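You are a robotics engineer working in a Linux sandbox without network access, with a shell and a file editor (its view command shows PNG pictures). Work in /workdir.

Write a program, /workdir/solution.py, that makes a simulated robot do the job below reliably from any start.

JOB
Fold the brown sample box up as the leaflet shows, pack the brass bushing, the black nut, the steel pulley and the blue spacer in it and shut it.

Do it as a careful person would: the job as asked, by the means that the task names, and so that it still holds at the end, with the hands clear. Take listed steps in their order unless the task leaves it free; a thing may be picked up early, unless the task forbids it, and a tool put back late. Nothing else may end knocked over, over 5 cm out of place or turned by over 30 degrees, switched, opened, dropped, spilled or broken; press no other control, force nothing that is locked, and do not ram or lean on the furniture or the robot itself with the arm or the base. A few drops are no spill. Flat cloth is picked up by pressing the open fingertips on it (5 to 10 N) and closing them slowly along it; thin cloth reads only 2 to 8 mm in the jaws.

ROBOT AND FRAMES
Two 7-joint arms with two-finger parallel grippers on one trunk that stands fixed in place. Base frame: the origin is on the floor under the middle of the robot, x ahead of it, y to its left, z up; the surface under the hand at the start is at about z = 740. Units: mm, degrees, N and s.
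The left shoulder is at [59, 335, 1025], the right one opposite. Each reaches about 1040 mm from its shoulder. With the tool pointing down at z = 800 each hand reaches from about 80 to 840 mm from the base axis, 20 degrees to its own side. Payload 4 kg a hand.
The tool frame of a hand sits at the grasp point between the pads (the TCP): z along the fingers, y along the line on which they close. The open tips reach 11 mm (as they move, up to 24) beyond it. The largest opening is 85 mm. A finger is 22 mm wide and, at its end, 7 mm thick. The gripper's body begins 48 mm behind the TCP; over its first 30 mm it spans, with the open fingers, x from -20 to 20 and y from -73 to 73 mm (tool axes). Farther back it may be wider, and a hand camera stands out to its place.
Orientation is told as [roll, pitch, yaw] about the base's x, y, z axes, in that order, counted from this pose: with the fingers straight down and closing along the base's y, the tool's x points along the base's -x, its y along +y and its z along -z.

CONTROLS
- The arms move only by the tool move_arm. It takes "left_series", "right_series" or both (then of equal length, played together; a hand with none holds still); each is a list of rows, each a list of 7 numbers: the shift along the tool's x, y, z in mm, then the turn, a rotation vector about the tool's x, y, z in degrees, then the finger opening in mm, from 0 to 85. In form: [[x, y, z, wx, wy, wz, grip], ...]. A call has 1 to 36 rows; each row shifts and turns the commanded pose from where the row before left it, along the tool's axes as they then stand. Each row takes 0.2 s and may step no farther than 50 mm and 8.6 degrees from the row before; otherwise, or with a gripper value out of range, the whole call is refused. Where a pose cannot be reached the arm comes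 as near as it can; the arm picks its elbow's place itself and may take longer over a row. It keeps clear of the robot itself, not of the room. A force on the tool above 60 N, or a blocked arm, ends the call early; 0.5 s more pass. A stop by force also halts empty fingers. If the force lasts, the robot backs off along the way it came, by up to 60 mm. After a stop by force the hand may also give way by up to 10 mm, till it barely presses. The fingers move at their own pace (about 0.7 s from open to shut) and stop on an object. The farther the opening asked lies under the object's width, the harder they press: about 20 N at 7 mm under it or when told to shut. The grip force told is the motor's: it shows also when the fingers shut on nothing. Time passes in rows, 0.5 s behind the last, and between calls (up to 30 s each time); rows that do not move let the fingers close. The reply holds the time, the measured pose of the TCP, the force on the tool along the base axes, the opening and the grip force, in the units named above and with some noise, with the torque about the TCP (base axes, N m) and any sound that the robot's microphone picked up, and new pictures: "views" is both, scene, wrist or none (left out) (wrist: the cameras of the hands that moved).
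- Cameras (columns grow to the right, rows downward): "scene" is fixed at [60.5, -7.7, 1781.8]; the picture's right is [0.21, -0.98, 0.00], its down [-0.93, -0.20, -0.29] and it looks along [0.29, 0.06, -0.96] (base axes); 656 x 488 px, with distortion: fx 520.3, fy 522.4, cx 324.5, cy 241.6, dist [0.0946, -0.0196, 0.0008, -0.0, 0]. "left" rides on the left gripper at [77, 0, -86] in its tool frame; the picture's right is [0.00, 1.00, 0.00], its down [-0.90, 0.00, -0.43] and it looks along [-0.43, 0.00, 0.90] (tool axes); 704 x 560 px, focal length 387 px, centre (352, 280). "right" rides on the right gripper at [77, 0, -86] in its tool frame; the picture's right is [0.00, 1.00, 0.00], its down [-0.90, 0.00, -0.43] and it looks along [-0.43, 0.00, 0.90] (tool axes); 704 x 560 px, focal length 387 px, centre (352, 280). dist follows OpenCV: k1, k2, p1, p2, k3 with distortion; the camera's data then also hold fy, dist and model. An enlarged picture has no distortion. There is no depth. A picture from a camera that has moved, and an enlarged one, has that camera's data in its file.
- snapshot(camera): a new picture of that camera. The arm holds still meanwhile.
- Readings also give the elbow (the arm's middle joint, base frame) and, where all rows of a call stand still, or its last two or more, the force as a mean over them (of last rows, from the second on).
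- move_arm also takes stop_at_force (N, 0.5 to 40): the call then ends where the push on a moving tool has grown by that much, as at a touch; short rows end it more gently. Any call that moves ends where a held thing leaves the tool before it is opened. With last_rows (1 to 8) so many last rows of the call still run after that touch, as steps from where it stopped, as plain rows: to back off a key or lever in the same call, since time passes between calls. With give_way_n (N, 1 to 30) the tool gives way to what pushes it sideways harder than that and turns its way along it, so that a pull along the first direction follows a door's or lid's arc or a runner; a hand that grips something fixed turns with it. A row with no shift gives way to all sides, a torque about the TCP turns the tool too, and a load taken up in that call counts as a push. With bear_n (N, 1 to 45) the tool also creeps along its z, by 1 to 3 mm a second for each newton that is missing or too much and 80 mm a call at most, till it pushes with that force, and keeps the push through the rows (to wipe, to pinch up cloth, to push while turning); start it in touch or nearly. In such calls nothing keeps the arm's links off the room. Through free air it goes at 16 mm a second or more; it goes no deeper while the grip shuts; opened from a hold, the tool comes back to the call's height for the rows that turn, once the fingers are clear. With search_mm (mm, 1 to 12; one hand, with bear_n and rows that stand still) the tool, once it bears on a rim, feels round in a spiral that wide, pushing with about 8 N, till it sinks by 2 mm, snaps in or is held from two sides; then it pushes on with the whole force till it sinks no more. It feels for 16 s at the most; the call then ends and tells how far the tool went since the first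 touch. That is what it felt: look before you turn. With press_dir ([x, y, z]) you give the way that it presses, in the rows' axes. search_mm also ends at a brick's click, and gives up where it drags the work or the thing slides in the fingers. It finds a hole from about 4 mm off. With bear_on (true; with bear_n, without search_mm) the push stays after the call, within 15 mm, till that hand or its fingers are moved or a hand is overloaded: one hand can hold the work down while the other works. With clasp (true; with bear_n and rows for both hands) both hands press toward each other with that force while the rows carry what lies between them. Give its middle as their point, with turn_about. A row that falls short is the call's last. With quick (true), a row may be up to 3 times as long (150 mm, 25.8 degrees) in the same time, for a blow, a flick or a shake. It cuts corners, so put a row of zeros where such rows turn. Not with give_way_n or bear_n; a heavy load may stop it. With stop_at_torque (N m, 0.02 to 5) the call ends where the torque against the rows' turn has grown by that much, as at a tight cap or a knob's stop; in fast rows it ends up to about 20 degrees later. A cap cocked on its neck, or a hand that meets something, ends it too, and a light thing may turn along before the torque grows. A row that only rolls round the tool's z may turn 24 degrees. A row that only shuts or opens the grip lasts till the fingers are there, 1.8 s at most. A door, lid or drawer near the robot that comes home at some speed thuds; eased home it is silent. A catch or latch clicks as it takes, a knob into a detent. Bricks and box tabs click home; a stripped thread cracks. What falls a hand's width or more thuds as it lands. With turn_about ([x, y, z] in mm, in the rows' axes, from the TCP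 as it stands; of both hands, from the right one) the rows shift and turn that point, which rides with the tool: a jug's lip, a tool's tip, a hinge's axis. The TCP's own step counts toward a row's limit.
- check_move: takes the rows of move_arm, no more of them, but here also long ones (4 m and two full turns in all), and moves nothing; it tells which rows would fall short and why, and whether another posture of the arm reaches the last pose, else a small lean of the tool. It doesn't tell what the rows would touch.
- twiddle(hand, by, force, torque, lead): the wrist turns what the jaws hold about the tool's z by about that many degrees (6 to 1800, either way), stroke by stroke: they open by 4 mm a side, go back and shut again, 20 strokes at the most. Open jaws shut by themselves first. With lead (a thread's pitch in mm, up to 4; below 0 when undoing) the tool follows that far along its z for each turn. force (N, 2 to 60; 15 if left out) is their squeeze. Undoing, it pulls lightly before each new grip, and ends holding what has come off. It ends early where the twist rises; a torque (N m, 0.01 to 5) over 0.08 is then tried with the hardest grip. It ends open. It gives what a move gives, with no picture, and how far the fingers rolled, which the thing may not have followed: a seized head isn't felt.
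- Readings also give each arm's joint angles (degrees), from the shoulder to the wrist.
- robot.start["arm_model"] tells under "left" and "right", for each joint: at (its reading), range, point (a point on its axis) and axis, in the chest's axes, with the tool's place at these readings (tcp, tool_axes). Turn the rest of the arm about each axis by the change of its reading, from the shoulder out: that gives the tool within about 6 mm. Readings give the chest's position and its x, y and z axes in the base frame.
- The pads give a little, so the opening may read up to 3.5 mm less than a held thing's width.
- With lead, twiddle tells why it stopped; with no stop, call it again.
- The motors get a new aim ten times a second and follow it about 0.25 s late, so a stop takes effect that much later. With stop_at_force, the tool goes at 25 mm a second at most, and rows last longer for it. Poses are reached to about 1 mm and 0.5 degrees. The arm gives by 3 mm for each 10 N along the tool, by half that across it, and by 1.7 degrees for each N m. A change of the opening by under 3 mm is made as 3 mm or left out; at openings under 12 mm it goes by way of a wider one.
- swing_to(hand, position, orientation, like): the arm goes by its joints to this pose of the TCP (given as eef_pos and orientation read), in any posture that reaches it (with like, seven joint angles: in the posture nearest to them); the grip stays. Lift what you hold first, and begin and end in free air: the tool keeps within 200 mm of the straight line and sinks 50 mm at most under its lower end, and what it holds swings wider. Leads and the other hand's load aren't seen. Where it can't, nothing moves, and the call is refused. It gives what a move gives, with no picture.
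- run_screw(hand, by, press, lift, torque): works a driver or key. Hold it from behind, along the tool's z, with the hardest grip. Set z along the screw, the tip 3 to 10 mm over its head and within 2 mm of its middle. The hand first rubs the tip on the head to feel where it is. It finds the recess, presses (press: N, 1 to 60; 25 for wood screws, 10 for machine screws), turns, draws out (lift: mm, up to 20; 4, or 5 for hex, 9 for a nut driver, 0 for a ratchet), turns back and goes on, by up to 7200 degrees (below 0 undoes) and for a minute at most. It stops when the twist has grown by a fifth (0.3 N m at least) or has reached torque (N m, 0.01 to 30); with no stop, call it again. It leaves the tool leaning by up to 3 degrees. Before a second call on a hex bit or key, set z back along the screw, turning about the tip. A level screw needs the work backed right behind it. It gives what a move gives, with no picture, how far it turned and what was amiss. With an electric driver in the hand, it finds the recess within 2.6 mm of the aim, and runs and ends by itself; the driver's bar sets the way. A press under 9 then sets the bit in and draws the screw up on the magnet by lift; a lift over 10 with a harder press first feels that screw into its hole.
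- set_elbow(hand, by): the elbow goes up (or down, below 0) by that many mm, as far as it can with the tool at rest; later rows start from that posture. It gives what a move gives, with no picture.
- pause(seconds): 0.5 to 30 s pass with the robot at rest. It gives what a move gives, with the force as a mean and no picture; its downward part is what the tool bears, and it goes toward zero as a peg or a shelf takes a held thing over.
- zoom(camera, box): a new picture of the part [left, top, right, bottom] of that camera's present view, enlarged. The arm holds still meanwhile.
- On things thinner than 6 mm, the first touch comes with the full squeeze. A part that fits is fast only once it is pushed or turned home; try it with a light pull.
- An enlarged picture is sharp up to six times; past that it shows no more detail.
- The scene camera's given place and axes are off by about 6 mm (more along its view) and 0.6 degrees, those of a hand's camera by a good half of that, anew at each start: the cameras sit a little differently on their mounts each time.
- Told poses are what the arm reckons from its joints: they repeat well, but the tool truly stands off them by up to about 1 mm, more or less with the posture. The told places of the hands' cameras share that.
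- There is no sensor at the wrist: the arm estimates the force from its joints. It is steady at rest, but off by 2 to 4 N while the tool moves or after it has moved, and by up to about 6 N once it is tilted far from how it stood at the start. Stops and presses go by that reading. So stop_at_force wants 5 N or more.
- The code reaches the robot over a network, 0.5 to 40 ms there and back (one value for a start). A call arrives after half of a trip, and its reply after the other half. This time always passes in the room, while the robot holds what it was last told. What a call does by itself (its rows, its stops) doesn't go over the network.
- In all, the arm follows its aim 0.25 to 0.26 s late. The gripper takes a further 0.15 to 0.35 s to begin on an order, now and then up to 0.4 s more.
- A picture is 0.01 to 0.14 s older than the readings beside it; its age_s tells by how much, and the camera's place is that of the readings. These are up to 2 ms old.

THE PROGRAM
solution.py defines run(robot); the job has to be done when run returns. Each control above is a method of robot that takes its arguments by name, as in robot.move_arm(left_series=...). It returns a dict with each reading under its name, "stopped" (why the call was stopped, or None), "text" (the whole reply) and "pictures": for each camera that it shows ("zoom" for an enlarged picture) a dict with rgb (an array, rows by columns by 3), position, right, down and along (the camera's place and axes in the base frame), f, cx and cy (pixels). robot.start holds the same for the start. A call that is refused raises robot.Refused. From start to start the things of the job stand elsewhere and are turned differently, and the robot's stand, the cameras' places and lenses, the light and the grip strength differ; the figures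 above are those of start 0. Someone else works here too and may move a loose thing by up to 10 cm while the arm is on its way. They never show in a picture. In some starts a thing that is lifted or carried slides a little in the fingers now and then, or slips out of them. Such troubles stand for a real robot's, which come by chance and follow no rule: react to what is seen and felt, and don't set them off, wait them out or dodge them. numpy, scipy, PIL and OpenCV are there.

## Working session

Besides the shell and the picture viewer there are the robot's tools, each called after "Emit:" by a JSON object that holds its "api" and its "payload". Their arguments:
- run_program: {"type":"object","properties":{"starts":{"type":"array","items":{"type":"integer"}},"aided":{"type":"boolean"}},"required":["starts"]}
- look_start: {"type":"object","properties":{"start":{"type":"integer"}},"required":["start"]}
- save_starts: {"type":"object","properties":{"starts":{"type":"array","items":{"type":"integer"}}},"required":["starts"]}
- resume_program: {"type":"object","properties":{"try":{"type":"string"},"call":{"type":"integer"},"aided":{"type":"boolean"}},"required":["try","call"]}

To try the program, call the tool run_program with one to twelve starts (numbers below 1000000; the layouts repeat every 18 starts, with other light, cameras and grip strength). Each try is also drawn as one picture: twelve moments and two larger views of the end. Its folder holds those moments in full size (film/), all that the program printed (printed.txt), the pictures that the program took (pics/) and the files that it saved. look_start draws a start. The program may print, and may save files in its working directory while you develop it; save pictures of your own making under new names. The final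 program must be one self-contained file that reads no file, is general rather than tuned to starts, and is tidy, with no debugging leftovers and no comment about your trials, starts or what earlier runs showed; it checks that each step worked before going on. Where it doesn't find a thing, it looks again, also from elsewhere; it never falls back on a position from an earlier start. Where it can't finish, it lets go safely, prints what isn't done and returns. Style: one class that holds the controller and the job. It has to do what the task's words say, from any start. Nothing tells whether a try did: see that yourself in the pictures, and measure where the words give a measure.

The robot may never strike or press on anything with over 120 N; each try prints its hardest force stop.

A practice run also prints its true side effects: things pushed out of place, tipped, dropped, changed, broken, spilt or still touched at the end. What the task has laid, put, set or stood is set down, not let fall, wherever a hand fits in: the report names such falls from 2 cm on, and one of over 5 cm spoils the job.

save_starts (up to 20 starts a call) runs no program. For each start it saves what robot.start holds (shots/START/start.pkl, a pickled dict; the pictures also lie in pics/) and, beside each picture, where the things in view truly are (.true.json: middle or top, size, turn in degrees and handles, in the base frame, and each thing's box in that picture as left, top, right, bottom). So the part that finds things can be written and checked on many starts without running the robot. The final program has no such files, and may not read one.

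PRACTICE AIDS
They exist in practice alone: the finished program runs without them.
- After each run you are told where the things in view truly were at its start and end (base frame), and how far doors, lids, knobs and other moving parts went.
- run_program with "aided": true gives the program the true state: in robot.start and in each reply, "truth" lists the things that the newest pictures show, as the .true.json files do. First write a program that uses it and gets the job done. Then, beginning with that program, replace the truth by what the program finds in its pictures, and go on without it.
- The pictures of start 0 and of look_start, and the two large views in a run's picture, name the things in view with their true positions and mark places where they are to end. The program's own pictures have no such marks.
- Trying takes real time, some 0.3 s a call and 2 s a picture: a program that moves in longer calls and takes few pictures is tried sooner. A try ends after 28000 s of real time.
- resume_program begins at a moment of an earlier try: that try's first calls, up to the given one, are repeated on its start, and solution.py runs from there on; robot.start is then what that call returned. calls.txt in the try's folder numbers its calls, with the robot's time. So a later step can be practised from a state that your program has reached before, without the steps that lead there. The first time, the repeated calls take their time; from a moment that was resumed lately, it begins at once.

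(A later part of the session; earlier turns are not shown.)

```bash
cd /workdir; sed -n 420,800p dev/box.py
```

```text
        across = points[:, None] + offsets[:, None] * normals[:, None]
        inside, outside = (sampled(view.warmth, across + k * normals[:, None]) for k in (-1.5, 1.5))
        drop = (np.clip(inside, 0, CARD_WARMTH) - np.clip(outside, 0, CARD_WARMTH)) / CARD_WARMTH
        keep = (sampled(covered, points + 2 * normals) < 0.1) & np.isfinite(drop).all(1)
        keep &= (sampled(view.light, points + 3 * normals) > 0.3) & (sampled(view.light, points - 4 * normals) > 0.2)
        peak = offsets[np.argmax(np.nan_to_num(drop) * (1 - 0.3 * np.abs(offsets) / search), 1)]
        weight = np.maximum(np.nan_to_num(drop) - 0.25, 0) * (np.abs(offsets - peak[:, None]) <= 2.5)
        gap = (weight * offsets).sum(1) / np.maximum(weight.sum(1), 1e-6)
        seen = weight.max(1) > 0.1
        use = keep & seen
        return SimpleNamespace(a=a[use], b=b[use], share=share[use], normals=normals[use], expected=keep.sum(),
                               points=(points + gap[:, None] * normals)[use], gap=gap[use])

    def fit_box(self, views, names=(), calibrate=False):
        """Fits the model's outline to the card's edges and returns the share of it that then lies on them."""
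        names = ["x", "y", "yaw", *names]
        hands = list(HANDS) if calibrate else []
        start = np.r_[[self.box[n] for n in names], np.zeros(6 * len(hands))]
        slack = np.r_[100, 100, 100, [10] * (len(names) - 3), ([3] * 3 + [0.35] * 3) * len(hands)]

        def model(values):
            return ({**self.box, **dict(zip(names, values))},
                    {**self.mount, **dict(zip(hands, values[len(names):].reshape(-1, 6)))})

        def misfit(values, found):
            box, mount = model(values)
            corners, gaps = np.vstack(list(self.solids(box).values())), []
            for view, e in zip(views, found):
                pixels = self.project(view, corners, mount)
                gaps.append(((pixels[e.a] + e.share * (pixels[e.b] - pixels[e.a]) - e.points) * e.normals).sum(1))
            return np.r_[np.concatenate(gaps), (values - start) / slack]

        values = start
        for search in (12, 8, 4, 3):
            found = [self.edges(view, search) for view in views]
            values = optimize.least_squares(misfit, values, bounds=(values - 15, values + 15), loss="cauchy",
                                            f_scale=search / 4, args=(found,), x_scale="jac", max_nfev=8).x
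            self.box, self.mount = model(values)
        found = [self.edges(view, 3) for view in views]
        return sum((np.abs(e.gap) < 1.5).sum() for e in found) / max(sum(e.expected for e in found), 50)

    # ------------------------------------------------------------------ seeing the parts and the table

    def part_score(self, part, views, points):
        """How well each point fits the top of a part: by its rim, its bore, the plain face between and its colour."""
        offset = (np.arange(-30, 31)[:, None] + 1j * np.arange(-30, 31)) * FINE_CELL
        radius, radial = np.abs(offset), np.exp(-2j * np.angle(offset))
        rings = [radial * np.exp(-(radius - diameter / 2) ** 2) for diameter in (part.width, part.bore)]
        face = within(radius, (part.bore / 2 + 1.5, part.width / 2 - 1.5))
        mean = lambda image, shape: signal.fftconvolve(image, shape / np.abs(shape).sum(), "same").real
        score, votes = 0, 0.1
        for view in views:
            pixels = self.project(view, points + part.height * Z)
            warmth, light = sampled(view.warmth, pixels), sampled(view.light, pixels)
            slope = np.nan_to_num(np.tensordot([1, 1j], np.gradient(np.log(light)), 1))
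            edge = slope ** 2 / (np.abs(slope) ** 2 + 0.025 ** 2)
            rim, bore = (np.maximum(mean(edge, ring), 0) for ring in rings)
            colour = mean(within(warmth, part.warmth) & within(light, part.light) | part.metal & (light > 1.1), face)
            ground = mean(within(warmth, (-0.035, 1.35 * CARD_WARMTH)) & (light > 0.25), np.abs(radius - 36) < 4)
            shown = mean(np.isfinite(light), radius < 26) > 0.99
            shape = np.sqrt(rim * bore) * (1.25 - 0.35 * mean(np.abs(edge), face))
            score = score + shown * (shape + 0.5 * colour * ground - 0.3 * (1 - ground))
            votes = votes + shown
        return cv2.GaussianBlur(score / votes, (0, 0), 0.6)

    def find_parts(self, views, around=None, least=0.52):
        """The places of the parts that the pictures show. Each place goes to the part that fits it best."""
        corner, size = (MAP_CORNER, MAP_SIZE) if around is None else (around - 160, (320, 320))
        points = self.grid(corner, size, FINE_CELL)
        distance = lambda spot: np.linalg.norm(points[..., :2] - spot, axis=2)
        scores, found = {name: self.part_score(part, views, points) for name, part in PARTS.items()}, {}
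        self.last_score = {}
        for name, spot in self.parts.items():
            scores[name] *= self.on_map(self.blocked, points) < 0.5
            if spot is not None:
                scores[name] += 0.12 * (distance(spot) < 12)
        while scores:
            name = max(scores, key=lambda n: scores[n].max())
            score = scores.pop(name)
            self.last_score[name] = round(float(score.max()), 2)
            if score.max() > least:
                found[name] = points.reshape(-1, 3)[score.argmax(), :2]
                for rest in scores.values():
                    rest[distance(found[name]) < 30] = 0
        return found

    def track_parts(self, views):
        for name, spot in self.parts.items():
            if spot is not None and name not in self.packed:
                self.parts[name] = self.find_parts(views, spot).get(name, spot)

    def level(self, spot, height):
        return np.array([*spot[:2], self.table + height])

    @staticmethod
    def on_map(cells, spots):
        index = (np.asarray(spots)[..., :2] - MAP_CORNER) / CELL
        return ndimage.map_coordinates(cells.astype(float), np.moveaxis(index, -1, 0), order=1, mode="nearest")

    @staticmethod
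    def distance_to(outlines):
        """For each cell of the table's map, how far it lies from these outlines."""
        cells = [(np.array(outline)[:, 1::-1] - MAP_CORNER[::-1]) / CELL for outline in outlines]
        return CELL * ndimage.distance_transform_edt(1 - painted(np.int32(MAP_SIZE / CELL), cells))

    def map_table(self, views):
        """Marks what is not bare table, and finds the room between the table's edge and the leaflet."""
        points, votes = self.grid(MAP_CORNER, MAP_SIZE, CELL), []
        for view in views:
            shade = np.log(view.light)
            rough = np.abs(cv2.GaussianBlur(shade, (0, 0), 0.7) - cv2.GaussianBlur(shade, (0, 0), 2.5))
            odd = (np.abs(cv2.GaussianBlur(view.warmth, (0, 0), 2)) > 0.03) | (view.light < 0.4) | (rough > 0.035)
            votes.append(sampled(ndimage.maximum_filter(odd, 7) + 0 * rough, self.project(view, points)))
        seen = np.isfinite(votes).sum(0)
        blocked = (np.nansum(votes, 0) > 0.6 * seen) & (self.distance_to(self.solids(self.box).values()) > 16)
        for spot in self.parts.values():
            if spot is not None:
                blocked &= np.linalg.norm(points[..., :2] - spot, axis=2) > 42
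        labels = ndimage.label(blocked)[0]
        blocked &= np.bincount(labels.ravel())[labels] > 40
        self.blocked = blocked | (seen == 0)
        depths, middle = points[blocked & (np.abs(points[..., 1]) < 330), 0], self.at(0, 65)[0]
        self.edge = depths[depths < middle].max(initial=150)
        self.far_limit = depths[depths > middle].min(initial=FARTHEST_WORK)
        turned = cos(self.box["yaw"]) < 0
        self.front, self.back = ("left", "right") if turned else ("right", "left")
        self.site = {"y": 40.0 * HANDS[self.front], "yaw": 180.0 * turned}
        self.pick_site(110, 190)
        self.note(f"edge {self.edge} far {self.far_limit} site {self.site['x']} {list(self.last_score.values())}")

    def pick_site(self, near, far):
        """Picks the site for work that needs so much table before the box's middle and so much room beyond it."""
        easy = min(max(430.0, self.edge + 170), self.far_limit - 202)
        self.site["x"] = min(max(easy, self.edge + near + 12), self.far_limit - far - 12)
        self.bounds = min(self.edge + near, self.site["x"] - 12), self.far_limit - far

    def overlook(self):
        """Pictures of the whole table, from both sides and from ahead."""
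        views = []
        for x, y, along, camera in ((500, 330, -Z, Y), (540, 160, sin(10) * X - cos(10) * Z, X)):
            for hand, sign in HANDS.items():
                self.travel(hand, (self.level((x, sign * y), 385), tool_axes(along, camera * [1, sign, 1]), OPEN), 300)
            views += self.look(*HANDS)
        return views

    def survey(self):
        """Finds the blank and the parts. Seen from several sides, the blank also shows how the cameras sit."""
        for _ in range(3):
            views = self.overlook()
            self.place_box(views, np.arange(0, 360, 4.0))
            self.withdraw()
            share = self.fit_box(views + self.look(*HANDS), calibrate=True)
            self.compare((), share)
            if share > 0.85:
                self.parts.update(self.find_parts(views))
                return self.map_table(views)
            self.mount = {hand: np.zeros(6) for hand in HANDS}
        raise RuntimeError("the flat box was not found")

    # ------------------------------------------------------------------ keeping track of the box

    def station(self, hand):
        """A pose clear of the work, from which the hand's camera sees the box over the fingers."""
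        middle, sign = self.at(0, 70, 20), HANDS[hand]
        eye = self.level((middle[0], np.clip(middle[1] + sign * 255, -300, 300)), 360)
        R = tool_axes(unit(middle + sign * 50 * Y - eye) * cos(14) + X * sin(14), X)
        return eye - R @ CAMERA + R[:, 2] * reach(OPEN), R, OPEN

    def withdraw(self, *hands):
        for hand in hands or HANDS:
            if np.linalg.norm(self.here(hand)[0] - self.station(hand)[0]) > 25:
                self.travel(hand, self.station(hand))

    def match_box(self, views, guess, names):
        self.box = dict(guess)
        self.place_box(views, np.arange(-30, 31, 3.0))
        for name in names:
            self.scan_crease(views, name)
        kept = {name: self.box[name] for name in PANELS if name not in names}
        share = self.fit_box(views, [name for name in PANELS if self.box[name] or name in names])
        self.box.update(kept)
        self.compare(names, share)
        return share, self.box

    def observe(self, names=(), earlier=None, hands=tuple(HANDS)):
        """Measures anew where the box stands and how far the named creases are folded. Returns the pictures."""
        guesses = [dict(self.box), earlier or self.box]
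        self.withdraw(*hands)
        views = self.look(*hands)
        for last in (len(hands) < 2, True):
            matches = [self.match_box(views, guesses[0], names)]
            if matches[0][0] < 0.88:
                matches += [self.match_box(views, guess, names) for guess in (matches[0][1], guesses[1])]
            share, self.box = max(matches, key=lambda match: match[0])
            if share > 0.7:
                return views
            if last:
                raise RuntimeError("the box doesn't look as it should")
            views = self.overlook()
            self.withdraw()

    def unmoved(self, hand):
        """Whether this hand's camera shows the box where it was measured."""
        measured, before = dict(self.box), np.array([self.at(0, 0), self.at(0, 200)])
        share = self.fit_box(self.look(hand), [name for name in PANELS if self.box[name]])
        shift = np.abs([self.at(0, 0), self.at(0, 200)] - before).max()
        self.note(f"confirm {share:.2f} {shift:.1f}")
        self.box = measured
        return share > 0.5 and shift < 5

    def confirm(self, hand):
        if not self.unmoved(hand):
            raise InterruptedError("the box has moved")

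    def step(self, what, done, action, *names):
        """Does an action until the pictures show that it is done."""
        for _ in range(TRIES):
            if done():
                return
            self.mark(what)
            earlier = dict(self.box)
            try:
                action()
            except InterruptedError as reason:
                print(f"Interrupted while {what}: {reason}")
                self.let_go()
            views = self.observe(names, earlier)
            if not done():
                self.track_parts(views)
        if not done():
            raise RuntimeError(f"{what} didn't work")

    def let_go(self):
        """Sets down what a hand holds and lifts both hands off the work."""
        for hand in HANDS:
            if self.holding(hand):
                self.set_down(hand)
            width = self.state[hand + "_width"]
            opening = self.grip[hand] if width < 2 else min(width + 14, OPEN)
            self.move(hand, [self.here(hand, opening=opening)] * 3 + [self.here(hand, Z * 30, opening)], step=6)

    # ------------------------------------------------------------------ hands on the box

    def upright(self, hand, camera, lean=0.0):
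        """Tool axes that lean to the hand's own end of the box, with the camera "out" at that end or "far"."""
        out = self.way(0, -1 if hand == self.front else 1)
        return tool_axes(-Z * cos(lean) - out * sin(lean), out if camera == "out" else self.way(1, 0))

    def press(self, hand, pose, force):
        """Comes down on the box with shut fingers and presses on it."""
        lifted = lambda by: (pose[0] + Z * by, *pose[1:])
        self.travel(hand, lifted(max(self.table + 62 - pose[0][2], 15)))
        if self.move(hand, [lifted(5)], step=5, stop_at_force=10):
            raise InterruptedError("something is under the hand")
        idle, depth = self.force(hand)[2], 0.0
        for _ in range(3):
            missing = force - (self.force(hand)[2] - idle)
            if missing < 3:
                break
            depth += missing / 2.3
            self.move(hand, [lifted(-depth)], step=5)
        self.note(f"press {depth:.1f} tip {self.tip(hand)[2] - pose[0][2]:.1f}")

    def hold(self, hand, x, y, force=20.0, z=CARD, lean=22.0):
        """Holds the box down at this point. While its lid lies flat, it is first brought back to its site."""
        if self.box["back wall"] < 10 and (not self.at_site(3) or any(map(self.in_way, PARTS))):
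            self.make_room()
        R = self.upright(hand, "out", lean)
        self.press(hand, (self.at(x, y, z) - R[:, 0] * FINGER_HALF, R, SHUT), force)
        self.confirm(self.other(hand))

    def brace(self, hand, towards):
        """Makes a holding hand draw the box against a push that is to come, so that it doesn't slide."""
        slack = max(0.0, self.deflection(hand) @ towards + 4)
        self.move(hand, [self.here(hand, slack * (towards - 0.3 * Z))], step=4)

    # ------------------------------------------------------------------ parts

    def locate(self, name):
        for _ in range(2):
            if self.parts[name] is None:
                self.parts[name] = self.find_parts(self.overlook()).get(name)
                self.withdraw()
        if self.parts[name] is None:
            raise RuntimeError(f"the {name} was not found")
        return self.parts[name]

    def spot_part(self, hand, name):
        """Looks at the place where a part should be and returns how far from there it is."""
        before = self.parts[name]
        self.parts[name] = self.find_parts(self.look(hand), before).get(name)
        self.part_note(name)
        return np.inf if self.parts[name] is None else np.linalg.norm(self.parts[name] - before)

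    def grasp_for(self, name):
        """The hand and the tool axes that leave the fingers, the gripper's body and its camera the most room."""
        spot, solids = self.parts[name], self.solids(self.box).values()
        hand = "left" if spot[1] > self.site["y"] else "right"
        others = [p for other, p in self.parts.items() if other != name and p is not None]
        low, tall = (self.distance_to([s for s in solids if s[:, 2].max() > self.table + height]) for height in (8, 65))
        fixed = CELL * ndimage.distance_transform_edt(~self.blocked)

        def room(R):
            x, y = R[:2, 0], R[:2, 1]
            fingers = spot + np.outer([-1, 1], y) * (PARTS[name].width / 2 + 16)
            gaps = [np.linalg.norm(fingers - p, axis=1).min() - 22 for p in others]
            body = [spot - 60 * y, spot + 60 * y, spot + 85 * x]
            gaps += [*self.on_map(low, fingers) - 8, *self.on_map(tall, body) - 15]
            return min(20, *gaps, *self.on_map(fixed, [spot + 60 * x, *fingers])) + R[0, 0] + 50 * abs(R[2, 2])

        choices = [turn(Z, a) @ tool_axes(-Z, X) for a in range(-90, 91, 30)]
        choices.append(tool_axes(-Z * cos(16) - X * sin(16), X))
        choices = [R for R in choices if self.reaches(hand, (self.level(spot, 30), R, SHUT))]
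        if not choices:
            raise RuntimeError(f"the {name} is out of reach")
        return hand, max(choices, key=room)

    def holding(self, hand):
        return self.grip[hand] == SHUT and self.state[hand + "_width"] > 12

    def pick(self, name):
        self.locate(name)
        hand, R = self.grasp_for(name)
        width = PARTS[name].width

        def over(height, opening):
            return self.level(self.parts[name], height) + R[:, 2] * (reach(opening) - reach(width)), R, opening

        self.travel(hand, over(140, OPEN))
        for height, opening in ((62, OPEN), (30, width + 24)):
            if self.spot_part(hand, name) > 20:
                raise InterruptedError("it has moved")
            self.move(hand, [over(height, opening)] * 2, step=15)
        if self.move(hand, [over(GRASP_HEIGHT, width + 24)], step=5, stop_at_force=10):
            raise InterruptedError("the fingers met something")
        self.move(hand, [self.here(hand, opening=SHUT)] * 5)
        self.note(f"width {self.state[hand + '_width']}")
        return hand

    def carry(self, hand, name, route, R=None):
        """Carries a part through these (place, height) points."""
        for spot, height in route:
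            self.move(hand, [(self.level(spot, height), self.here(hand)[1] if R is None else R, SHUT)], step=20)
            if not self.holding(hand):
                self.parts[name] = None
                raise InterruptedError(f"the {name} is not in the fingers")

    def set_down(self, hand, floor=0.0):
        """Lowers a part until it stands, and opens the fingers."""
        tip, R, _ = self.here(hand)
        self.move(hand, [(self.level(tip, floor - 1), R, SHUT)], step=4, stop_at_force=6)
        self.note(f"down {self.tip(hand)[2] - self.table:.1f} w {self.state[hand + '_width']}")
        self.move(hand, [self.here(hand, opening=min(self.state[hand + "_width"] + 8, OPEN))] * 4)
        self.move(hand, [self.here(hand, Z * 70)] + [self.here(hand, Z * 120, OPEN)] * 3, step=15)

    # ------------------------------------------------------------------ making room

    def slide_path(self):
        """Poses of the blank on its way to the site, drawn back where a corner would meet the leaflet."""
        farthest = lambda box: max(solid[:, 0].max() for solid in self.solids(box).values())
        change = {key: self.site[key] - self.box[key] for key in self.site}
        change["yaw"] = (change["yaw"] + 180) % 360 - 180
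        path = []
        for t in span(0, 1, 1 / max(4, abs(change["yaw"]) / 2, np.hypot(change["x"], change["y"]) / 8)):
            box = {**self.box, **{key: self.box[key] + t * change[key] for key in change}}
            limit = np.interp(t, [0, 0.3], [max(farthest(self.box), self.far_limit - 20), self.far_limit - 20])
            path.append({**box, "x": box["x"] - max(0.0, farthest(box) - limit)})
        return path

    def room_needed(self):
        """For each cell of the map, how far it lies outside of the room that the blank and the hands need."""
        site = {**self.box, **self.site}
        work = np.array(both_halves([(150, -225), (150, 325)])) @ self.heading(site)[:2, :2].T + [site["x"], site["y"]]
        swept = [solid for box in self.slide_path() for solid in self.solids(box).values()]
        return self.distance_to([work, *swept]) - 45

    def in_way(self, name):
        spot = self.parts[name]
        return spot is None or self.on_map(self.room_needed(), [spot])[0] < 0

    def set_aside(self, name):
```

```bash
cd /workdir; sed -n 800,1175p dev/box.py
```

```text
    def set_aside(self, name):
        spot, points = self.locate(name), self.grid(MAP_CORNER, MAP_SIZE, CELL)[..., :2]
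        if not self.in_way(name):
            return
        hand = self.grasp_for(name)[0]
        free = (self.room_needed() > 12) & (CELL * ndimage.distance_transform_edt(~self.blocked) > 65)
        free &= (points[..., 0] > 330) & (points[..., 0] < self.far_limit - 20) & (HANDS[hand] * points[..., 1] > -100)
        for other, p in self.parts.items():
            if other != name and p is not None:
                free &= np.linalg.norm(points - p, axis=2) > 80
        if not free.any():
            raise RuntimeError(f"there is no room for the {name}")
        goal = points[free][np.linalg.norm(points[free] - spot, axis=1).argmin()]
        self.pick(name)
        self.carry(hand, name, [(self.parts[name], OVER_TABLE), (goal, OVER_TABLE)])
        self.set_down(hand)
        self.parts[name] = goal
        self.spot_part(hand, name)

    def at_site(self, slack=1):
        return (np.hypot(self.box["x"] - self.site["x"], self.box["y"] - self.site["y"]) < 15 * slack
                and abs((self.box["yaw"] - self.site["yaw"] + 180) % 360 - 180) < 4 * slack
                and within(self.box["x"], self.bounds))

    def make_room(self):
        """Sets aside the parts that lie in the way and slides the blank to its site."""
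        for _ in range(TRIES):
            for name in PARTS:
                self.step(f"setting the {name} aside", lambda: not self.in_way(name), lambda: self.set_aside(name))
            if self.at_site():
                return
            self.step("sliding the blank", lambda: self.at_site() or any(map(self.in_way, PARTS)), self.slide_blank)
        raise RuntimeError("there is no room for the work")

    def slide_blank(self):
        """Drags the blank with a fingertip on each end. The fingers slip on the card, so they go a third farther."""
        path = self.slide_path()
        farther = [{key: self.box[key] + (box[key] - self.box[key]) * 4 / 3 for key in self.site} for box in path]
        bent = self.box["front wall"] + self.box["rim"] > 5
        poses = {}
        for hand, spots in ((self.front, [-10] if bent else [-110, -70, -30]), (self.back, [245, 200, 150, 110])):
            R = tool_axes(-Z * cos(10) - HANDS[hand] * Y * sin(10), X)
            for y in spots:
                poses[hand] = [(self.at(0, y, CARD, box), R, SHUT) for box in farther]
                if all(self.reaches(hand, pose) and pose[0][0] > self.edge + 20 for pose in poses[hand]):
                    break
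        self.withdraw()
        self.press(self.front, poses[self.front][0], 10)
        self.confirm(self.back)
        self.press(self.back, poses[self.back][0], 10)
        sunk = {hand: self.here(hand)[0] - poses[hand][0][0] for hand in HANDS}
        self.box = path[-1]
        self.play({hand: [(tip + sunk[hand], R, SHUT) for tip, R, _ in poses[hand]] for hand in HANDS}, step=20)
        self.play({hand: [self.here(hand, Z * 20)] for hand in HANDS}, step=5)

    # ------------------------------------------------------------------ folding

    def pusher(self, hand, outward):
        """Pose of shut, upright fingers by the lower edge of their flat side, which faces against outward."""
        R = self.upright(hand, "out" if abs(outward @ self.way(0, 1)) > 0.5 else "far")
        return lambda point: (point + outward * FINGER_HALF, R, SHUT)

    @staticmethod
    def on_arc(hinge, outward, angle, radius):
        """Point on the outer face of a panel that is folded up by angle."""
        return (hinge + radius * (outward * cos(angle) + Z * sin(angle))
                + CARD / 2 * (outward * sin(angle) - Z * cos(angle)))

    def crack(self, hand, hinge, outward, length, squeeze=13.0, top=42.0):
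        """Lifts a flat panel by friction on its cut edge, so that its crease keeps a first bend.

        Returns how far the box gave way to the push."""
        pose = self.pusher(hand, outward)
        arc = lambda angle, inward: pose(self.on_arc(hinge, outward, angle, length) - outward * inward - Z * 2.5)
        given = lambda: squeeze - self.deflection(hand) @ outward
        self.travel(hand, pose(self.on_arc(hinge, outward, 0, length + 5) + Z * 8))
        self.move(hand, [arc(0, -5), arc(0, squeeze)], step=3)
        self.note(f"given {given():.1f}")
        squeeze += 2 * np.clip(given(), 0, 5)
        self.move(hand, [arc(0, squeeze)], step=3)
        self.move(hand, [arc(a, squeeze) for a in span(0, top, np.degrees(3 / length))], step=6)
        shift = given()
        self.note(f"lifted {shift:.1f}")
        back = [arc(a, squeeze) for a in span(top, top / 2, np.degrees(5 / length))]
        self.move(hand, back + [arc(top / 2, -10)], step=6)
        return shift

    def fold(self, hand, hinge, outward, length, rest, top):
        """Folds a panel that stands off the table at the angle rest over to the angle top."""
        pose = self.pusher(hand, outward)
        overlap = min(12.0, length * sin(rest))

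        def at_angle(angle, squeeze=None):
            if angle >= 90:
                return pose(self.on_arc(hinge, outward, angle, length - 12))
            squeeze = np.interp(angle, [15, 45, 80], [8, 5, 0]) if squeeze is None else squeeze
            below = np.interp(angle, [55, 85], [overlap, 12])
            return pose(self.on_arc(hinge, outward, angle, length) - Z * below - outward * squeeze)

        outside = at_angle(rest, -14)
        if self.here(hand)[0][2] > self.table + 100:
            self.travel(hand, outside)
        self.move(hand, [outside], step=10)
        self.move(hand, [at_angle(a) for a in span(rest, top, min(4, np.degrees(6 / length)))], step=6)
        self.wait(6)
        self.note("folded")
        back = [at_angle(a, 0) for a in span(top, 0.6 * top - 18, np.degrees(7 / length))]
        self.move(hand, back + [(back[-1][0] + outward * 8, *outside[1:])], step=10)

    def fold_panel(self, name, hand, hinge, outward, length, top, along=0.0):
        """Gives a flat panel its first bend and then folds it, further along its crease where that leaves more room."""
        rest = min(self.box[name], 70)
        if rest < 12:
            hinge, rest = hinge - 0.6 * outward * self.crack(hand, hinge, outward, length), 8
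        self.box[name] = 0.58 * top
        self.fold(hand, hinge + self.way(0, along), outward, length, rest, top)
        self.withdraw(hand)

    def fold_side(self, side):
        sign = SIDES[side]
        self.pick_site(*((110, 190) if side == "far" else (134, 145)))
        self.hold(self.front, -sign * 35, -25, 34)
        self.pick_site(122, 178)
        self.brace(self.front, self.way(sign, 0))
        hinge = self.at(sign * SIDE_X, -12, CARD / 2)
        self.fold_panel(f"{side} side", self.back, hinge, self.way(sign, 0), WALL, top=174, along=47)
        self.box.update({f"{side} side": 93, f"{side} front ear": -38, f"{side} back ear": -38})

    def fold_ears(self, end):
        hand, towards = (self.back, 1) if end == "back" else (self.front, -1)

        def at_angle(sign, angle, gap=0.0):
            along, normal = np.array([-sin(angle), cos(angle)]), np.array([cos(angle), sin(angle)])
            a, b = 36 * along + (CARD / 2 + np.abs(normal) @ [FINGER_HALF, FINGER_THICK] + gap) * normal
            return self.at(sign * (SIDE_X + 2 + a), towards * (EAR_Y + b), 10), self.upright(hand, "far"), SHUT

        self.hold(self.other(hand), 0, -towards * 25)
        for side, sign in SIDES.items():
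            name = f"{side} {end} ear"
            if self.box[name] < 70:
                first = min(self.box[name], -30)
                self.travel(hand, at_angle(sign, first, 15))
                self.box[name] = 93
                self.move(hand, [at_angle(sign, a) for a in span(first, 155, 10)], step=10)
                self.wait(6)
                self.move(hand, [at_angle(sign, a) for a in span(155, 70, 12)], step=12)
        self.withdraw(hand)

    def bend_front(self):
        """Gives the front wall a first bend. Its long strip buckles under more than a light push."""
        self.hold(self.back, 0, 30)
        hand, hinge, outward, length = self.front, self.at(0, -BASE_Y, CARD / 2), self.way(0, -1), WALL + RIM + INNER
        pose = self.pusher(hand, outward)
        arc = lambda angle, inward: pose(self.on_arc(hinge, outward, angle, length - inward) - Z * 2.5)
        self.travel(hand, pose(self.on_arc(hinge, outward, 0, length + 8) + Z * 8))
        self.move(hand, [arc(0, -7), arc(0, 2.5)], step=3)
        squeeze = 8 - self.deflection(hand) @ outward
        self.note(f"squeeze {squeeze:.1f}")
        self.move(hand, [arc(0, squeeze)])
        self.move(hand, [arc(a, squeeze + (a / 19) ** 2) for a in (1.5, 3, *span(5, 42, 3.5))])
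        self.peek(f"lifted {self.deflection(hand) @ outward:.1f}")
        self.wait(5)
        self.move(hand, [arc(a, squeeze) for a in span(42, 21, 4.5)] + [arc(18, -12)], step=6)
        self.box.update({"front wall": 10, "rim": 10, "inner wall": 5})

    def rolling(self, wall, roll, radius=31.0):
        """One finger on the inner wall, rolled over by roll, and the other one backing the front wall."""
        along = lambda angle: np.array([-cos(angle), sin(angle)])
        angle, lean = wall + roll, np.interp(roll, [0, 90, 160], [35, 20, 0])
        hinge = np.array([-BASE_Y, CARD / 2]) + WALL * along(wall) + RIM * along(wall + roll / 2)
        across = np.array([cos(lean), sin(lean)])
        inner = (hinge + CARD / 2 * along(angle - 90) + radius * along(angle)
                 - across * FINGER_THICK * np.interp(angle + lean, [170, 190], [1, 0]))
        outer = -BASE_Y - CARD / 2 - np.interp(roll, [70, 110], [10, 0])
        opening = np.clip((inner[0] - outer) / cos(lean), 0, 0.7 * roll)
        y, z = inner - across * opening / 2
        return self.at(0, y, max(z, 4)), self.upright(self.front, "far", lean), opening

    def raise_front(self):
        """Brings the front wall upright, from wherever it rests. Returns how far the inner wall is then rolled."""
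        hand, hinge = self.front, self.at(0, -BASE_Y, CARD / 2)
        if self.box["rim"] + self.box["inner wall"] < 60:
            self.travel(hand, self.rolling(0, 0, 62))
            self.move(hand, [self.rolling(0, 0, 40)] + [self.rolling(a, 0) for a in span(6, 90, 4)], step=6)
            return 0
        tip, R, opening = self.rolling(88, 100)
        first = np.clip(self.box["front wall"] - 10, 35, 80)
        swings = [turn(np.cross(Z, self.way(0, -1)), 88 - a) for a in span(first, 88, 4)]
        path = [(hinge + swing @ (tip - hinge), swing @ R, opening) for swing in swings]
        self.travel(hand, (path[0][0] - 45 * path[0][1][:, 2], *path[0][1:]))
        self.move(hand, path, step=8)
        return 100

    def pinching(self, opening, lean, height):
        """The outer finger against the top of the front wall and the inner one's tip at this height."""
        width = max(opening, 8 - 39 * sin(lean))
        z = height - width * sin(lean)
        outer = np.array([-BASE_Y - CARD / 2 + (51 - z) * sin(lean) / cos(lean), z])
        y, z = outer + np.array([cos(lean), sin(lean)]) * width / 2
        return self.at(0, y, z), self.upright(self.front, "far", lean), opening

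    def roll_front(self):
        """Rolls the inner wall over the ears and pinches it upright. Let off slowly, its tabs sink into their slots."""
        hand = self.front
        self.hold(self.back, 0, 30, 28)
        rolled = self.raise_front()
        self.box.update({"front wall": 90, "rim": 90, "inner wall": 90})
        rolls = sorted([*span(rolled, 155, 4), *[110, 130, 155] * 12])
        self.move(hand, [self.rolling(np.interp(r, [45, 80, 120, 150], [90, 88, 88, 90]), r) for r in rolls], step=10)
        stages = (32, -8, 8), (26, -8, 10), (21.5, -10, 12), (17.5, -14, 14), (12.5, -14, 15), (15.5, -14, 13)
        self.move(hand, [self.pinching(*stage) for stage in stages for _ in range(5)], step=3)
        self.move(hand, [self.pinching(15.5, -14 + 6 * t, 13 - 4 * t) for t in span(0, 1, 0.06)])
        self.peek("let off")
        self.move(hand, [self.here(hand, opening=30)] * 4 + [self.here(hand, Z * 80, 30)])
        self.press(hand, (self.at(0, -73, 52), self.upright(hand, "out"), SHUT), 18)

    def fold_back(self):
        """Folds the back wall up by tipping the tray over it. The lid's weight then keeps the tray tipped."""
        self.hold(self.back, 0, 108, 30, lean=33)
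        self.box["rocked"] = True
        hinge = self.at(0, BASE_Y, CARD / 2)
        self.fold_panel("back wall", self.front, hinge, self.way(0, -1), 2 * BASE_Y + CARD / 2, top=93)

    def fold_wing(self, side):
        sign = SIDES[side]
        hand, held, cracked, along = (self.back, 172, 187, 35) if side == "far" else (self.front, 237, 222, -35)
        self.hold(self.other(hand), -sign * 35, held, 38)
        hinge = self.at(sign * LID_X, cracked, CARD / 2)
        self.fold_panel(f"{side} wing", hand, hinge, self.way(sign, 0), WING, top=165, along=along)

    def fold_flap(self):
        self.hold(self.front, 0, 185, 38)
        self.fold_panel("flap", self.back, self.at(0, FLAP_Y, CARD / 2), self.way(0, 1), FLAP, top=137)

    def on_lid(self, wall, lid, radius, out=0.0):
        """Point at radius from the lid's crease and out beyond its middle plane, for these two crease angles."""
        a = wall + lid
        return self.at(0, BASE_Y + WALL * cos(wall) + radius * cos(a) + out * sin(a),
                       CARD / 2 + WALL * sin(wall) + radius * sin(a) - out * cos(a))

    def lower_tray(self):
        """Lifts the lid by its flap until the tray stands on the table again."""
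        hand, flap, top = self.back, self.box["flap"], self.box["back wall"] + 3

        def pinch(wall, opening, depth=20.0):
            pull = np.interp(wall, [0, 6], [0, 3])
            tip = self.on_lid(wall, 0, LID + pull + (FLAP - depth) * cos(flap), -(FLAP - depth) * sin(flap))
            return tip, self.upright(hand, "far", 90 - flap - wall), opening

        self.travel(hand, pinch(0, 36, -20))
        self.confirm(self.front)
        if self.move(hand, [pinch(0, 36)], step=5, stop_at_force=10):
            raise InterruptedError("the fingers met something")
        self.move(hand, [pinch(0, SHUT)] * 5 + [pinch(a, SHUT) for a in span(0, top, 2)], step=10)
        self.box["rocked"] = False
        self.peek("lowered")
        self.move(hand, [pinch(top, 30)] * 4 + [pinch(top, 30, -25)], step=15)

    # ------------------------------------------------------------------ packing and shutting

    def pack(self, name):
        """Carries a part low round the open lid, lifts it over the wall and stands it in its place."""
        hand = self.pick(name)
        x, y = self.local(self.parts[name])[:2]
        route = [(x, y)]
        if y > 60 and max(abs(x), y) > SIDE_X:
            beside = 160 if x > -40 or y > 310 else -220
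            route += [(beside, y), (beside, 0)]
        nearest = np.array(route[-1]) * min(1, 140 / np.abs(route[-1]).max())
        low = [(self.at(*spot), OVER_TABLE) for spot in (*route, nearest)] if np.abs(nearest).max() > 139 else []
        self.carry(hand, name, low + [(self.at(*(nearest if low else route[0])), OVER_WALL)])
        R = self.here(hand)[1]
        R = turn(Z, -np.degrees(np.arctan2(R[1, 0], R[0, 0]))) @ R
        for _ in range(TRIES):
            self.carry(hand, name, [(self.at(*PARTS[name].slot), OVER_WALL)], R)
            if self.unmoved(self.other(hand)):
                break
            self.observe(hands=[self.other(hand)])
        self.carry(hand, name, [(self.at(*PARTS[name].slot), 34)])
        self.set_down(hand, CARD)
        self.check_packed(self.look(hand), name)

    def check_packed(self, views, name):
        """Counts the part as packed if it shows in its place, and no longer any that shows out of its own."""
        slots = {other: self.at(*PARTS[other].slot)[:2] for other in self.packed | {name}}
        self.parts.update(slots)
        for other, spot in self.find_parts(views, self.at(0, 0)[:2], 0.7).items():
            if other in slots:
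                self.parts[other] = spot
                self.packed.discard(other)
                if np.linalg.norm(spot - slots[other]) < 11:
                    self.packed.add(other)
        print("   ", self.last_score[name], self.packed)  # dev

    def pack_next(self):
        """Packs one more part, first any that lies astray in the box."""
        loose = [name for name in PARTS if name not in self.packed]
        astray = [name for name in loose if np.abs(self.local(self.locate(name))).max() < SIDE_X]
        self.pack((astray or loose)[0])

    def lid_pusher(self, wall, lid, radius, lean, gap=0.0):
        """Fingertips on the outer face of the lid."""
        out = CARD / 2 + gap + 4.5 * abs(sin(wall + lid + lean))
        return self.on_lid(wall, lid, radius, out), self.upright(self.back, "far", lean), SHUT

    def shut(self):
        hand, wall, lid = self.back, self.box["back wall"], self.box["lid"]
        closing = lambda a: self.lid_pusher(90, a, 70 + a / 4, np.interp(a, [8, 50], [55, 30]))
        R = self.upright(self.front, "out", 6)
        guide = lambda y: (self.at(0, y, 54) + R[:, 0] * FINGER_HALF, R, SHUT)
        self.hold(self.front, 0, -75, 12, 51, 20)
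        self.travel(hand, self.lid_pusher(wall - 12, lid + 6, 170, 65, 10))
        self.move(hand, [self.lid_pusher(a, lid + 6, np.interp(a, [wall, wall + 25], [120, 70]), 55)
                         for a in span(wall - 8, 90, 4)] + [closing(a) for a in span(lid + 6, 40, 3)], step=12)
        self.move(self.front, [self.here(self.front, Z * 12)], step=6)
        self.move(self.front, [self.here(self.front, self.way(0, -40)), guide(-100)], step=15)
        self.move(hand, [closing(a) for a in span(40, 66, 3)], step=12)
        self.move(self.front, [guide(-65.5)], step=4)
        self.peek("guided")
        self.move(hand, [closing(a) for a in span(66, 77, 1.5)], step=12)
        self.move(self.front, [guide(-100)], step=6)
        self.move(hand, [closing(a) for a in span(77, 93, 1.5)], step=12)
        self.box.update({"back wall": 89, "lid": 91, "flap": 88, "far wing": 91, "near wing": 91})
        self.wait(6)
        self.note(f"pressed {self.deflection(hand)}")
        self.move(hand, [closing(a) for a in span(90, 60, 3)], step=12)

    # ------------------------------------------------------------------ the job

    def folded(self, least, *names):
        return lambda: all(self.box[name] >= least for name in names)

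    def steps(self):
        """The job in the leaflet's order: each step's name, its test, its action and the creases measured after it."""
        sides = [f"{side} side" for side in SIDES]
        for side in SIDES:
            names = f"{side} side", f"{side} front ear", f"{side} back ear"
            yield f"folding the {side} side", self.folded(88, names[0]), partial(self.fold_side, side), *names
        for end in ("back", "front"):
            names = [f"{side} {end} ear" for side in SIDES] + sides
            yield f"folding the {end} ears", self.folded(70, *names), partial(self.fold_ears, end), *names
        yield ("bending the front wall", lambda: 2 * self.box["front wall"] + self.box["rim"] > 16,
               self.bend_front, "front wall", "rim")
        yield ("locking the front wall", lambda: self.clicks and self.box["front wall"] > 80,
               self.roll_front, "front wall", *sides)
        yield ("folding the back wall", lambda: self.box["rocked"] and self.box["back wall"] > 35,
               self.fold_back, "back wall")
        for side in SIDES:
            name = f"{side} wing"
            yield f"folding the {name}", self.folded(88, name), partial(self.fold_wing, side), name
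        yield "folding the flap", self.folded(65, "flap"), self.fold_flap, "flap"
        yield "lowering the tray", lambda: not self.box["rocked"], self.lower_tray, "back wall", "lid"
        for count in range(1, len(PARTS) + 1):
            yield f"packing part {count}", lambda count=count: len(self.packed) >= count, self.pack_next
        yield "shutting the lid", self.folded(83, "lid", "back wall", *sides), self.shut, "lid", "back wall", *sides

    def run(self):
        steps = list(self.steps())
        try:
            self.survey()
            self.make_room()
            while steps:
                self.step(*steps[0])
                steps.pop(0)
            print("The box is folded, packed and shut.")
        except (RuntimeError, InterruptedError, self.robot.Refused) as reason:
            print(f"Stopped: {reason}. Not done: {', '.join(step[0] for step in steps)}.")
            with suppress(InterruptedError, self.robot.Refused):
                self.let_go()
                self.withdraw()


def run(robot):
    BoxJob(robot).run()
```

```bash
cd /workdir; cat runs/067_start38/printed.txt; tail -50 runs/067_start38/calls.txt | cut -c1-200; cat dev/off.py; cat dev/t19.py; cat dev/devrun.py; cat dev/go.sh; cat dev/build.py
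```

```text
Interrupted while packing part 3: it has moved
Stopped: the steel pulley was not found. Not done: packing part 3, packing part 4, shutting the lid.
413 1012.3 s move_arm
414 1012.3 s snapshot
415 1014.4 s move_arm
416 1014.4 s snapshot
417 1016.7 s move_arm
418 1018.8 s move_arm
419 1019.7 s move_arm
420 1020.8 s swing_to
421 1022.3 s move_arm
422 1025.5 s swing_to
423 1025.5 s snapshot
424 1025.5 s snapshot
425 1027.1 s move_arm
426 1033.1 s swing_to
427 1034.0 s move_arm
428 1040.5 s swing_to
429 1040.5 s snapshot
430 1040.6 s snapshot
431 1041.5 s move_arm
432 1045.6 s swing_to
433 1046.5 s move_arm
434 1050.5 s swing_to
435 1050.5 s snapshot
436 1050.6 s snapshot
437 1055.2 s move_arm
438 1058.9 s swing_to
439 1059.9 s move_arm
440 1063.6 s swing_to
441 1064.5 s move_arm
442 1070.5 s swing_to
443 1071.4 s move_arm
444 1077.9 s swing_to
445 1077.9 s snapshot
446 1078.0 s snapshot
447 1078.9 s move_arm
448 1083.0 s swing_to
449 1083.9 s move_arm
450 1087.9 s swing_to
451 1088.0 s snapshot
452 1088.0 s snapshot
453 1092.6 s move_arm
454 1096.4 s swing_to
455 1097.3 s move_arm
456 1101.0 s swing_to
457 1103.1 s move_arm
458 1105.3 s move_arm
459 1106.2 s move_arm
460 1107.2 s swing_to
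461 1108.2 s move_arm
462 1109.2 s swing_to
import sys; sys.path.insert(0,'/workdir/dev')
import importlib,os; B=importlib.import_module(os.environ.get("MOD","box"))
import devrun as D, pickle, json, numpy as np, time, cv2, types, glob, os
from lib import loadpic
np.set_printoptions(precision=1,suppress=True,linewidth=200)
def job():
    s=pickle.load(open('/workdir/shots/0/start.pkl','rb')); return B.BoxJob(types.SimpleNamespace(start=s))
def index(run):
    P=sorted(f for f in glob.glob(f'{run}/pics/*.png') if '/000_' not in f); K=sorted(glob.glob(f'{run}/truth_*.pkl'))
    if len(P)!=len(K): print('count mismatch',len(P),len(K))
    return {int(k[-7:-4]):(p,k) for p,k in zip(P[-len(K):],K)}
def load(j,run,calls,state=False):
    V=[];T={};I=index(run)
    for c in calls:
        f,k=I[c]; h=f.split('_')[-1][:-4]; d=pickle.load(open(k,'rb'))
        if state: j.box=dict(d['box']); j.mount=d['mount']; j.white=d['white']
        p=loadpic(f); v=j.view(h,p); v.rgb=p['rgb']; V.append(v); T.update(D.tidy(d['truth']))
    return V,T
from off import *
import re
j=job()
for r in sorted(glob.glob('/workdir/runs/06[46]_start*')):
    I=index(r); out=[]; n=None; packing=False; packed=set()
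    for l in open(r+'/log.txt'):
        packing|='packing' in l
        m=re.match(r'(\d+)\s+part\s+(\S+) ',l)
        if m: n=[k for k in B.PARTS if k.endswith(m[2])][0]
        m=re.match(r'(\d+) down',l)
        if m and packing:
            c=min(k for k in I if k>int(m[1])); V,T=load(j,r,[c],True); j.packed=set(packed); j.parts=dict.fromkeys(B.PARTS)
            import io,contextlib
            with contextlib.redirect_stdout(io.StringIO()): j.check_packed(V,n)
            out.append(f"{n[-3:]} {j.last_score[n]} {len(j.packed)}"); packed=set(j.packed)
    print(r[-11:],out)
import sys, os, pickle, glob, numpy as np, time
np.set_printoptions(precision=1, suppress=True, linewidth=220)
PIV={'front wall':(0,-76.7),'back wall':(0,76.7),'left side':(-81.6,0),'right side':(81.6,0)}
def short(n): return ''.join(w[0] for w in n.split()) if ' ' in n else n
def true_pose(T):
    b=T.get('brown sample box')
    if not b: return None
    A=[(0,0)]; Bp=[b['centre'][:2]]
    for k,p in PIV.items():
        if k in T: A.append(p); Bp.append(T[k]['pivot'][:2])
    A=np.array(A,float); Bp=np.array(Bp,float); yaw=np.radians(b['yaw'])
    if b['tilt']>3:
        if 'back wall' not in T: return None
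        ax=T['back wall']['axis']; yaw=np.arctan2(ax[1],ax[0]); A=np.array([[0,76.7]]); Bp=np.array([T['back wall']['pivot'][:2]])
    elif len(A)>2:
        a=A-A.mean(0); c=Bp-Bp.mean(0); y2=np.arctan2((a[:,0]*c[:,1]-a[:,1]*c[:,0]).sum(),(a*c).sum())
        yaw+=np.clip((y2-yaw+np.pi)%(2*np.pi)-np.pi,-0.0087,0.0087)
    R=np.array([[np.cos(yaw),-np.sin(yaw)],[np.sin(yaw),np.cos(yaw)]])
    return np.array([*(Bp-A@R.T).mean(0),np.degrees(yaw)%360])
def true_angles(T):
    out={}
    for k,v in T.items():
        if 'now' not in v: continue
        out[k.replace('wall top','rim').replace('lid flap','flap').replace('lid wing','wing')]=v['now']
    return out
def tidy(truth): return {t['name'].replace('brown sample box ',''):t for t in truth or []}
def make(Job):
  class Dev(Job):
    calls=0; clicks=0; shown={}; elbow=0; T={}; Tt=-1
    def call(s,name,**kw):
        r=Job.call(s,name,**kw); s.calls+=1
        if r.get('truth'):
            s.T={**s.T,**tidy(r['truth'])} if name=='snapshot' and s.Tt==s.calls-1 else tidy(r['truth']); s.Tt=s.calls
            if name=='snapshot': pickle.dump(dict(truth=r['truth'],box=dict(s.box),mount=s.mount,white=s.white),open(f'truth_{s.calls:03d}.pkl','wb'))
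        if 'left_elbow' in r:
            e=max(r['left_elbow'][1],-r['right_elbow'][1]-60)
            if e>max(s.elbow,430): print('  !elbow',s.calls,r['left_elbow'],r['right_elbow']); s.elbow=e+10
        extra=[l for l in r['text'].split('\n') if l and not any(l.startswith(k) for k in('time','left_','right_','chest','left joints','right joints','hardest','stops so','stopped in'))]
        if name not in('snapshot','zoom') and (extra or (r['stopped'] and 'stop_at_force' not in kw)): print(f'  !{s.calls}',(r['stopped'] or '')[:90],*[e[:170] for e in extra])
        return r
    def swing(s,hand,pose):
        q0=np.array(s.state[hand+'_joint angles']); t0=s.state['time']; Job.swing(s,hand,pose); q1=np.array(s.state[hand+'_joint angles'])
        A=[s.arm(hand,q0+t*(q1-q0)) for t in np.linspace(0,1,11)]
        T=np.array([a[0]+24*a[1][:,2] for a in A]); dev=T-np.linspace(T[0],T[-1],11)
        sag=min(T[0,2],T[-1,2])-T[:,2].min(); err=np.linalg.norm(s.measured(hand)[0]-s.aim[hand][0])
        if sag>40 or np.abs(dev[:,:2]).max()>110 or err>2.5: print(f'  !swing {s.calls} {hand} sag {sag:.0f} dev {np.abs(dev).max(0)} err {err:.1f} t {s.state["time"]-t0:.1f}',q1)
    def note(s,what):
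        A=true_angles(s.T) if s.Tt==s.calls else {}
        ch={k:v for k,v in A.items() if abs(v-s.shown.get(k,0))>=1.5}; s.shown={**s.shown,**ch}
        p=true_pose(s.T) if s.Tt==s.calls else None
        e='' if p is None else 'err%s'%((np.array([s.box[k] for k in('x','y','yaw')])-p+180)%360-180)+(f" tilt{s.T['brown sample box']['tilt']}" if s.T['brown sample box']['tilt']>1 else '')
        F=' '.join(f"{h[0]}{np.round(s.force(h)).astype(int)}" for h in('left','right') if np.linalg.norm(s.force(h))>4.5)
        if what.startswith('confirm') and float(what.split()[1])>0.9 and float(what.split()[2])<1.5 and not ch: return
        if not what.startswith('seen'): e=''
        print(f'{s.calls} {what}:',*[f'{short(k)}={v:.0f}' for k,v in ch.items()],e,F)
    def key(s): return '/workdir/dev/state/%.1f_%s.pkl'%(s.state['time'],'_'.join('%.0f'%v for v in s.state['left_joint angles'][:4]+s.state['right_joint angles'][:4]))
    def mark(s,name):
        os.makedirs('/workdir/dev/state',exist_ok=True)
        pickle.dump({k:v for k,v in s.__dict__.items() if k not in('robot','views')},open(s.key(),'wb'))
        print(f'== {name} @{s.calls} t={s.state["time"]:.0f}')
    def restore(s):
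        if s.state['time']>0:
            vec=lambda k: np.array([float(v) for v in os.path.basename(k)[:-4].split('_')])
            me=vec(s.key())
            k=min(glob.glob('/workdir/dev/state/*.pkl'),key=lambda k:(round(np.abs(vec(k)-me).sum(),1),-os.path.getmtime(k)))
            if np.abs(vec(k)-me).sum()>0.5: print('restore mismatch',k,me)
            s.__dict__.update(pickle.load(open(k,'rb'))); return True
    resumed=False; first=None; last=None
    def survey(s):
        if not s.resumed: Job.survey(s)
    def make_room(s):
        if s.resumed and s.first: s.resumed=False; return
        Job.make_room(s)
    def steps(s):
        L=list(Job.steps(s)); ix=lambda k,d: [i for i,x in enumerate(L) if k in x[0]][0] if k else d
        return L[ix(s.first,0):ix(s.last,len(L)-1)+1]
    def go(s,first,last):
        if not os.path.exists('/workdir/dev/LOUD'): sys.stdout=open('log.txt','w',buffering=1)
        t0=time.time(); r=bool(s.restore()); s.resumed=r; s.first=first if r else None; s.last=last
        s.run(); s.mark('end'); print('real',round(time.time()-t0),'cpu',round(time.process_time()))
    def peek(s,what):
        if PEEK: s.call('snapshot',camera='scene'); s.note(what)
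    def compare(s,names,share):
        A=true_angles(s.T); sg=np.cos(np.radians(s.box['yaw']))>0
        tn=lambda n: n.replace('far','right' if sg else 'left').replace('near','left' if sg else 'right')
        s.note(f'seen {share:.2f} '+' '.join(f"{short(n)}:{s.box[n]:.0f}/{A.get(tn(n),np.nan):.0f}" for n in names))
    def part_note(s,n):
        p=s.parts[n]; print(s.calls,'  part',n[-4:],s.last_score[n],None if p is None else (p-s.T[n]['centre'][:2] if n in s.T else p))
  return Dev
PEEK=os.path.exists('/workdir/dev/PEEK')
#!/bin/bash
# usage: go.sh [first step text] [last step text]   (first only matters when resuming)
cat > /workdir/solution.py <<F
import sys; sys.path.insert(0,'/workdir/dev')
import box, devrun
def run(robot):
    devrun.make(box.BoxJob)(robot).go("$1","$2")
F
"""writes /workdir/solution.py from box.py without the development hooks"""
import re, ast
out=[l for l in open('/workdir/dev/box.py').read().split('\n')
     if not re.match(r'\s*self\.(note|peek|mark|compare|part_note|last_score)\b',l) and not l.endswith('# dev')]
src='\n'.join(out); ast.parse(src); open('/workdir/solution.py','w').write(src); print(len(out),'lines, longest',max(map(len,out)))
```

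```bash
cd /workdir; ls runs/067_start38/ ; ls runs/067_start38/pics | grep png | tr '\n' ' ' | cut -c1-3000; grep -n "def loadpic" -A14 dev/lib.py
```

```text
calls.txt
film
film.png
pics
printed.txt
solution.py
000_left.png 000_right.png 000_scene.png 007_left.png 008_right.png 014_left.png 015_right.png 022_left.png 023_right.png 027_left.png 029_left.png 043_left.png 046_left.png 047_right.png 051_left.png 053_left.png 066_left.png 070_left.png 071_right.png 078_right.png 093_left.png 094_right.png 101_right.png 124_left.png 125_right.png 133_right.png 155_left.png 156_right.png 163_right.png 183_left.png 184_right.png 192_left.png 211_left.png 212_right.png 220_left.png 234_left.png 235_right.png 243_left.png 268_left.png 269_right.png 275_left.png 295_left.png 296_right.png 303_right.png 322_left.png 323_right.png 329_left.png 348_left.png 349_right.png 356_right.png 374_left.png 375_right.png 379_left.png 386_left.png 387_right.png 391_left.png 393_left.png 401_right.png 407_left.png 410_left.png 411_right.png 416_left.png 418_left.png 426_right.png 432_left.png 435_left.png 436_right.png 440_right.png 442_right.png 453_left.png 459_right.png 462_left.png 463_right.png 467_right.png 469_right.png 476_left.png 477_right.png 482_left.png 483_right.png 489_left.png 490_right.png 499_left.png 500_right.png 505_left.png 506_right.png 
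85:def loadpic(path):
86-    import json
87-    d=json.load(open(path.replace('.png','.json'))); d['rgb']=cv2.imread(path)[...,::-1].copy(); return d
88-
89-class Kin:
90-    def __init__(s,m,chest=(0,0,1024.8)):
91-        s.at=np.array(m['at']); s.rng=np.array(m['range']); s.pt=np.array(m['point'])+chest; s.ax=np.array(m['axis']); s.ax/=np.linalg.norm(s.ax,axis=1)[:,None]
92-        s.tcp=np.array(m['tcp'])+chest; s.R=np.array(m['tool_axes']).T
93-    def fk(s,q):
94-        R=np.eye(3); t=np.zeros(3); pts=[]; axs=[]
95-        for Rk,p,a in zip(Rot.from_rotvec(s.ax*np.radians(np.array(q)-s.at)[:,None]).as_matrix(),s.pt,s.ax):
96-            pts.append(R@p+t); axs.append(R@a); t=t+R@(p-Rk@p); R=R@Rk
97-        return R@s.tcp+t,R@s.R,np.array(pts),np.array(axs)
98-    def ik(s,p,R,q0,ey=None):
99-        q=np.array(q0,float)
```

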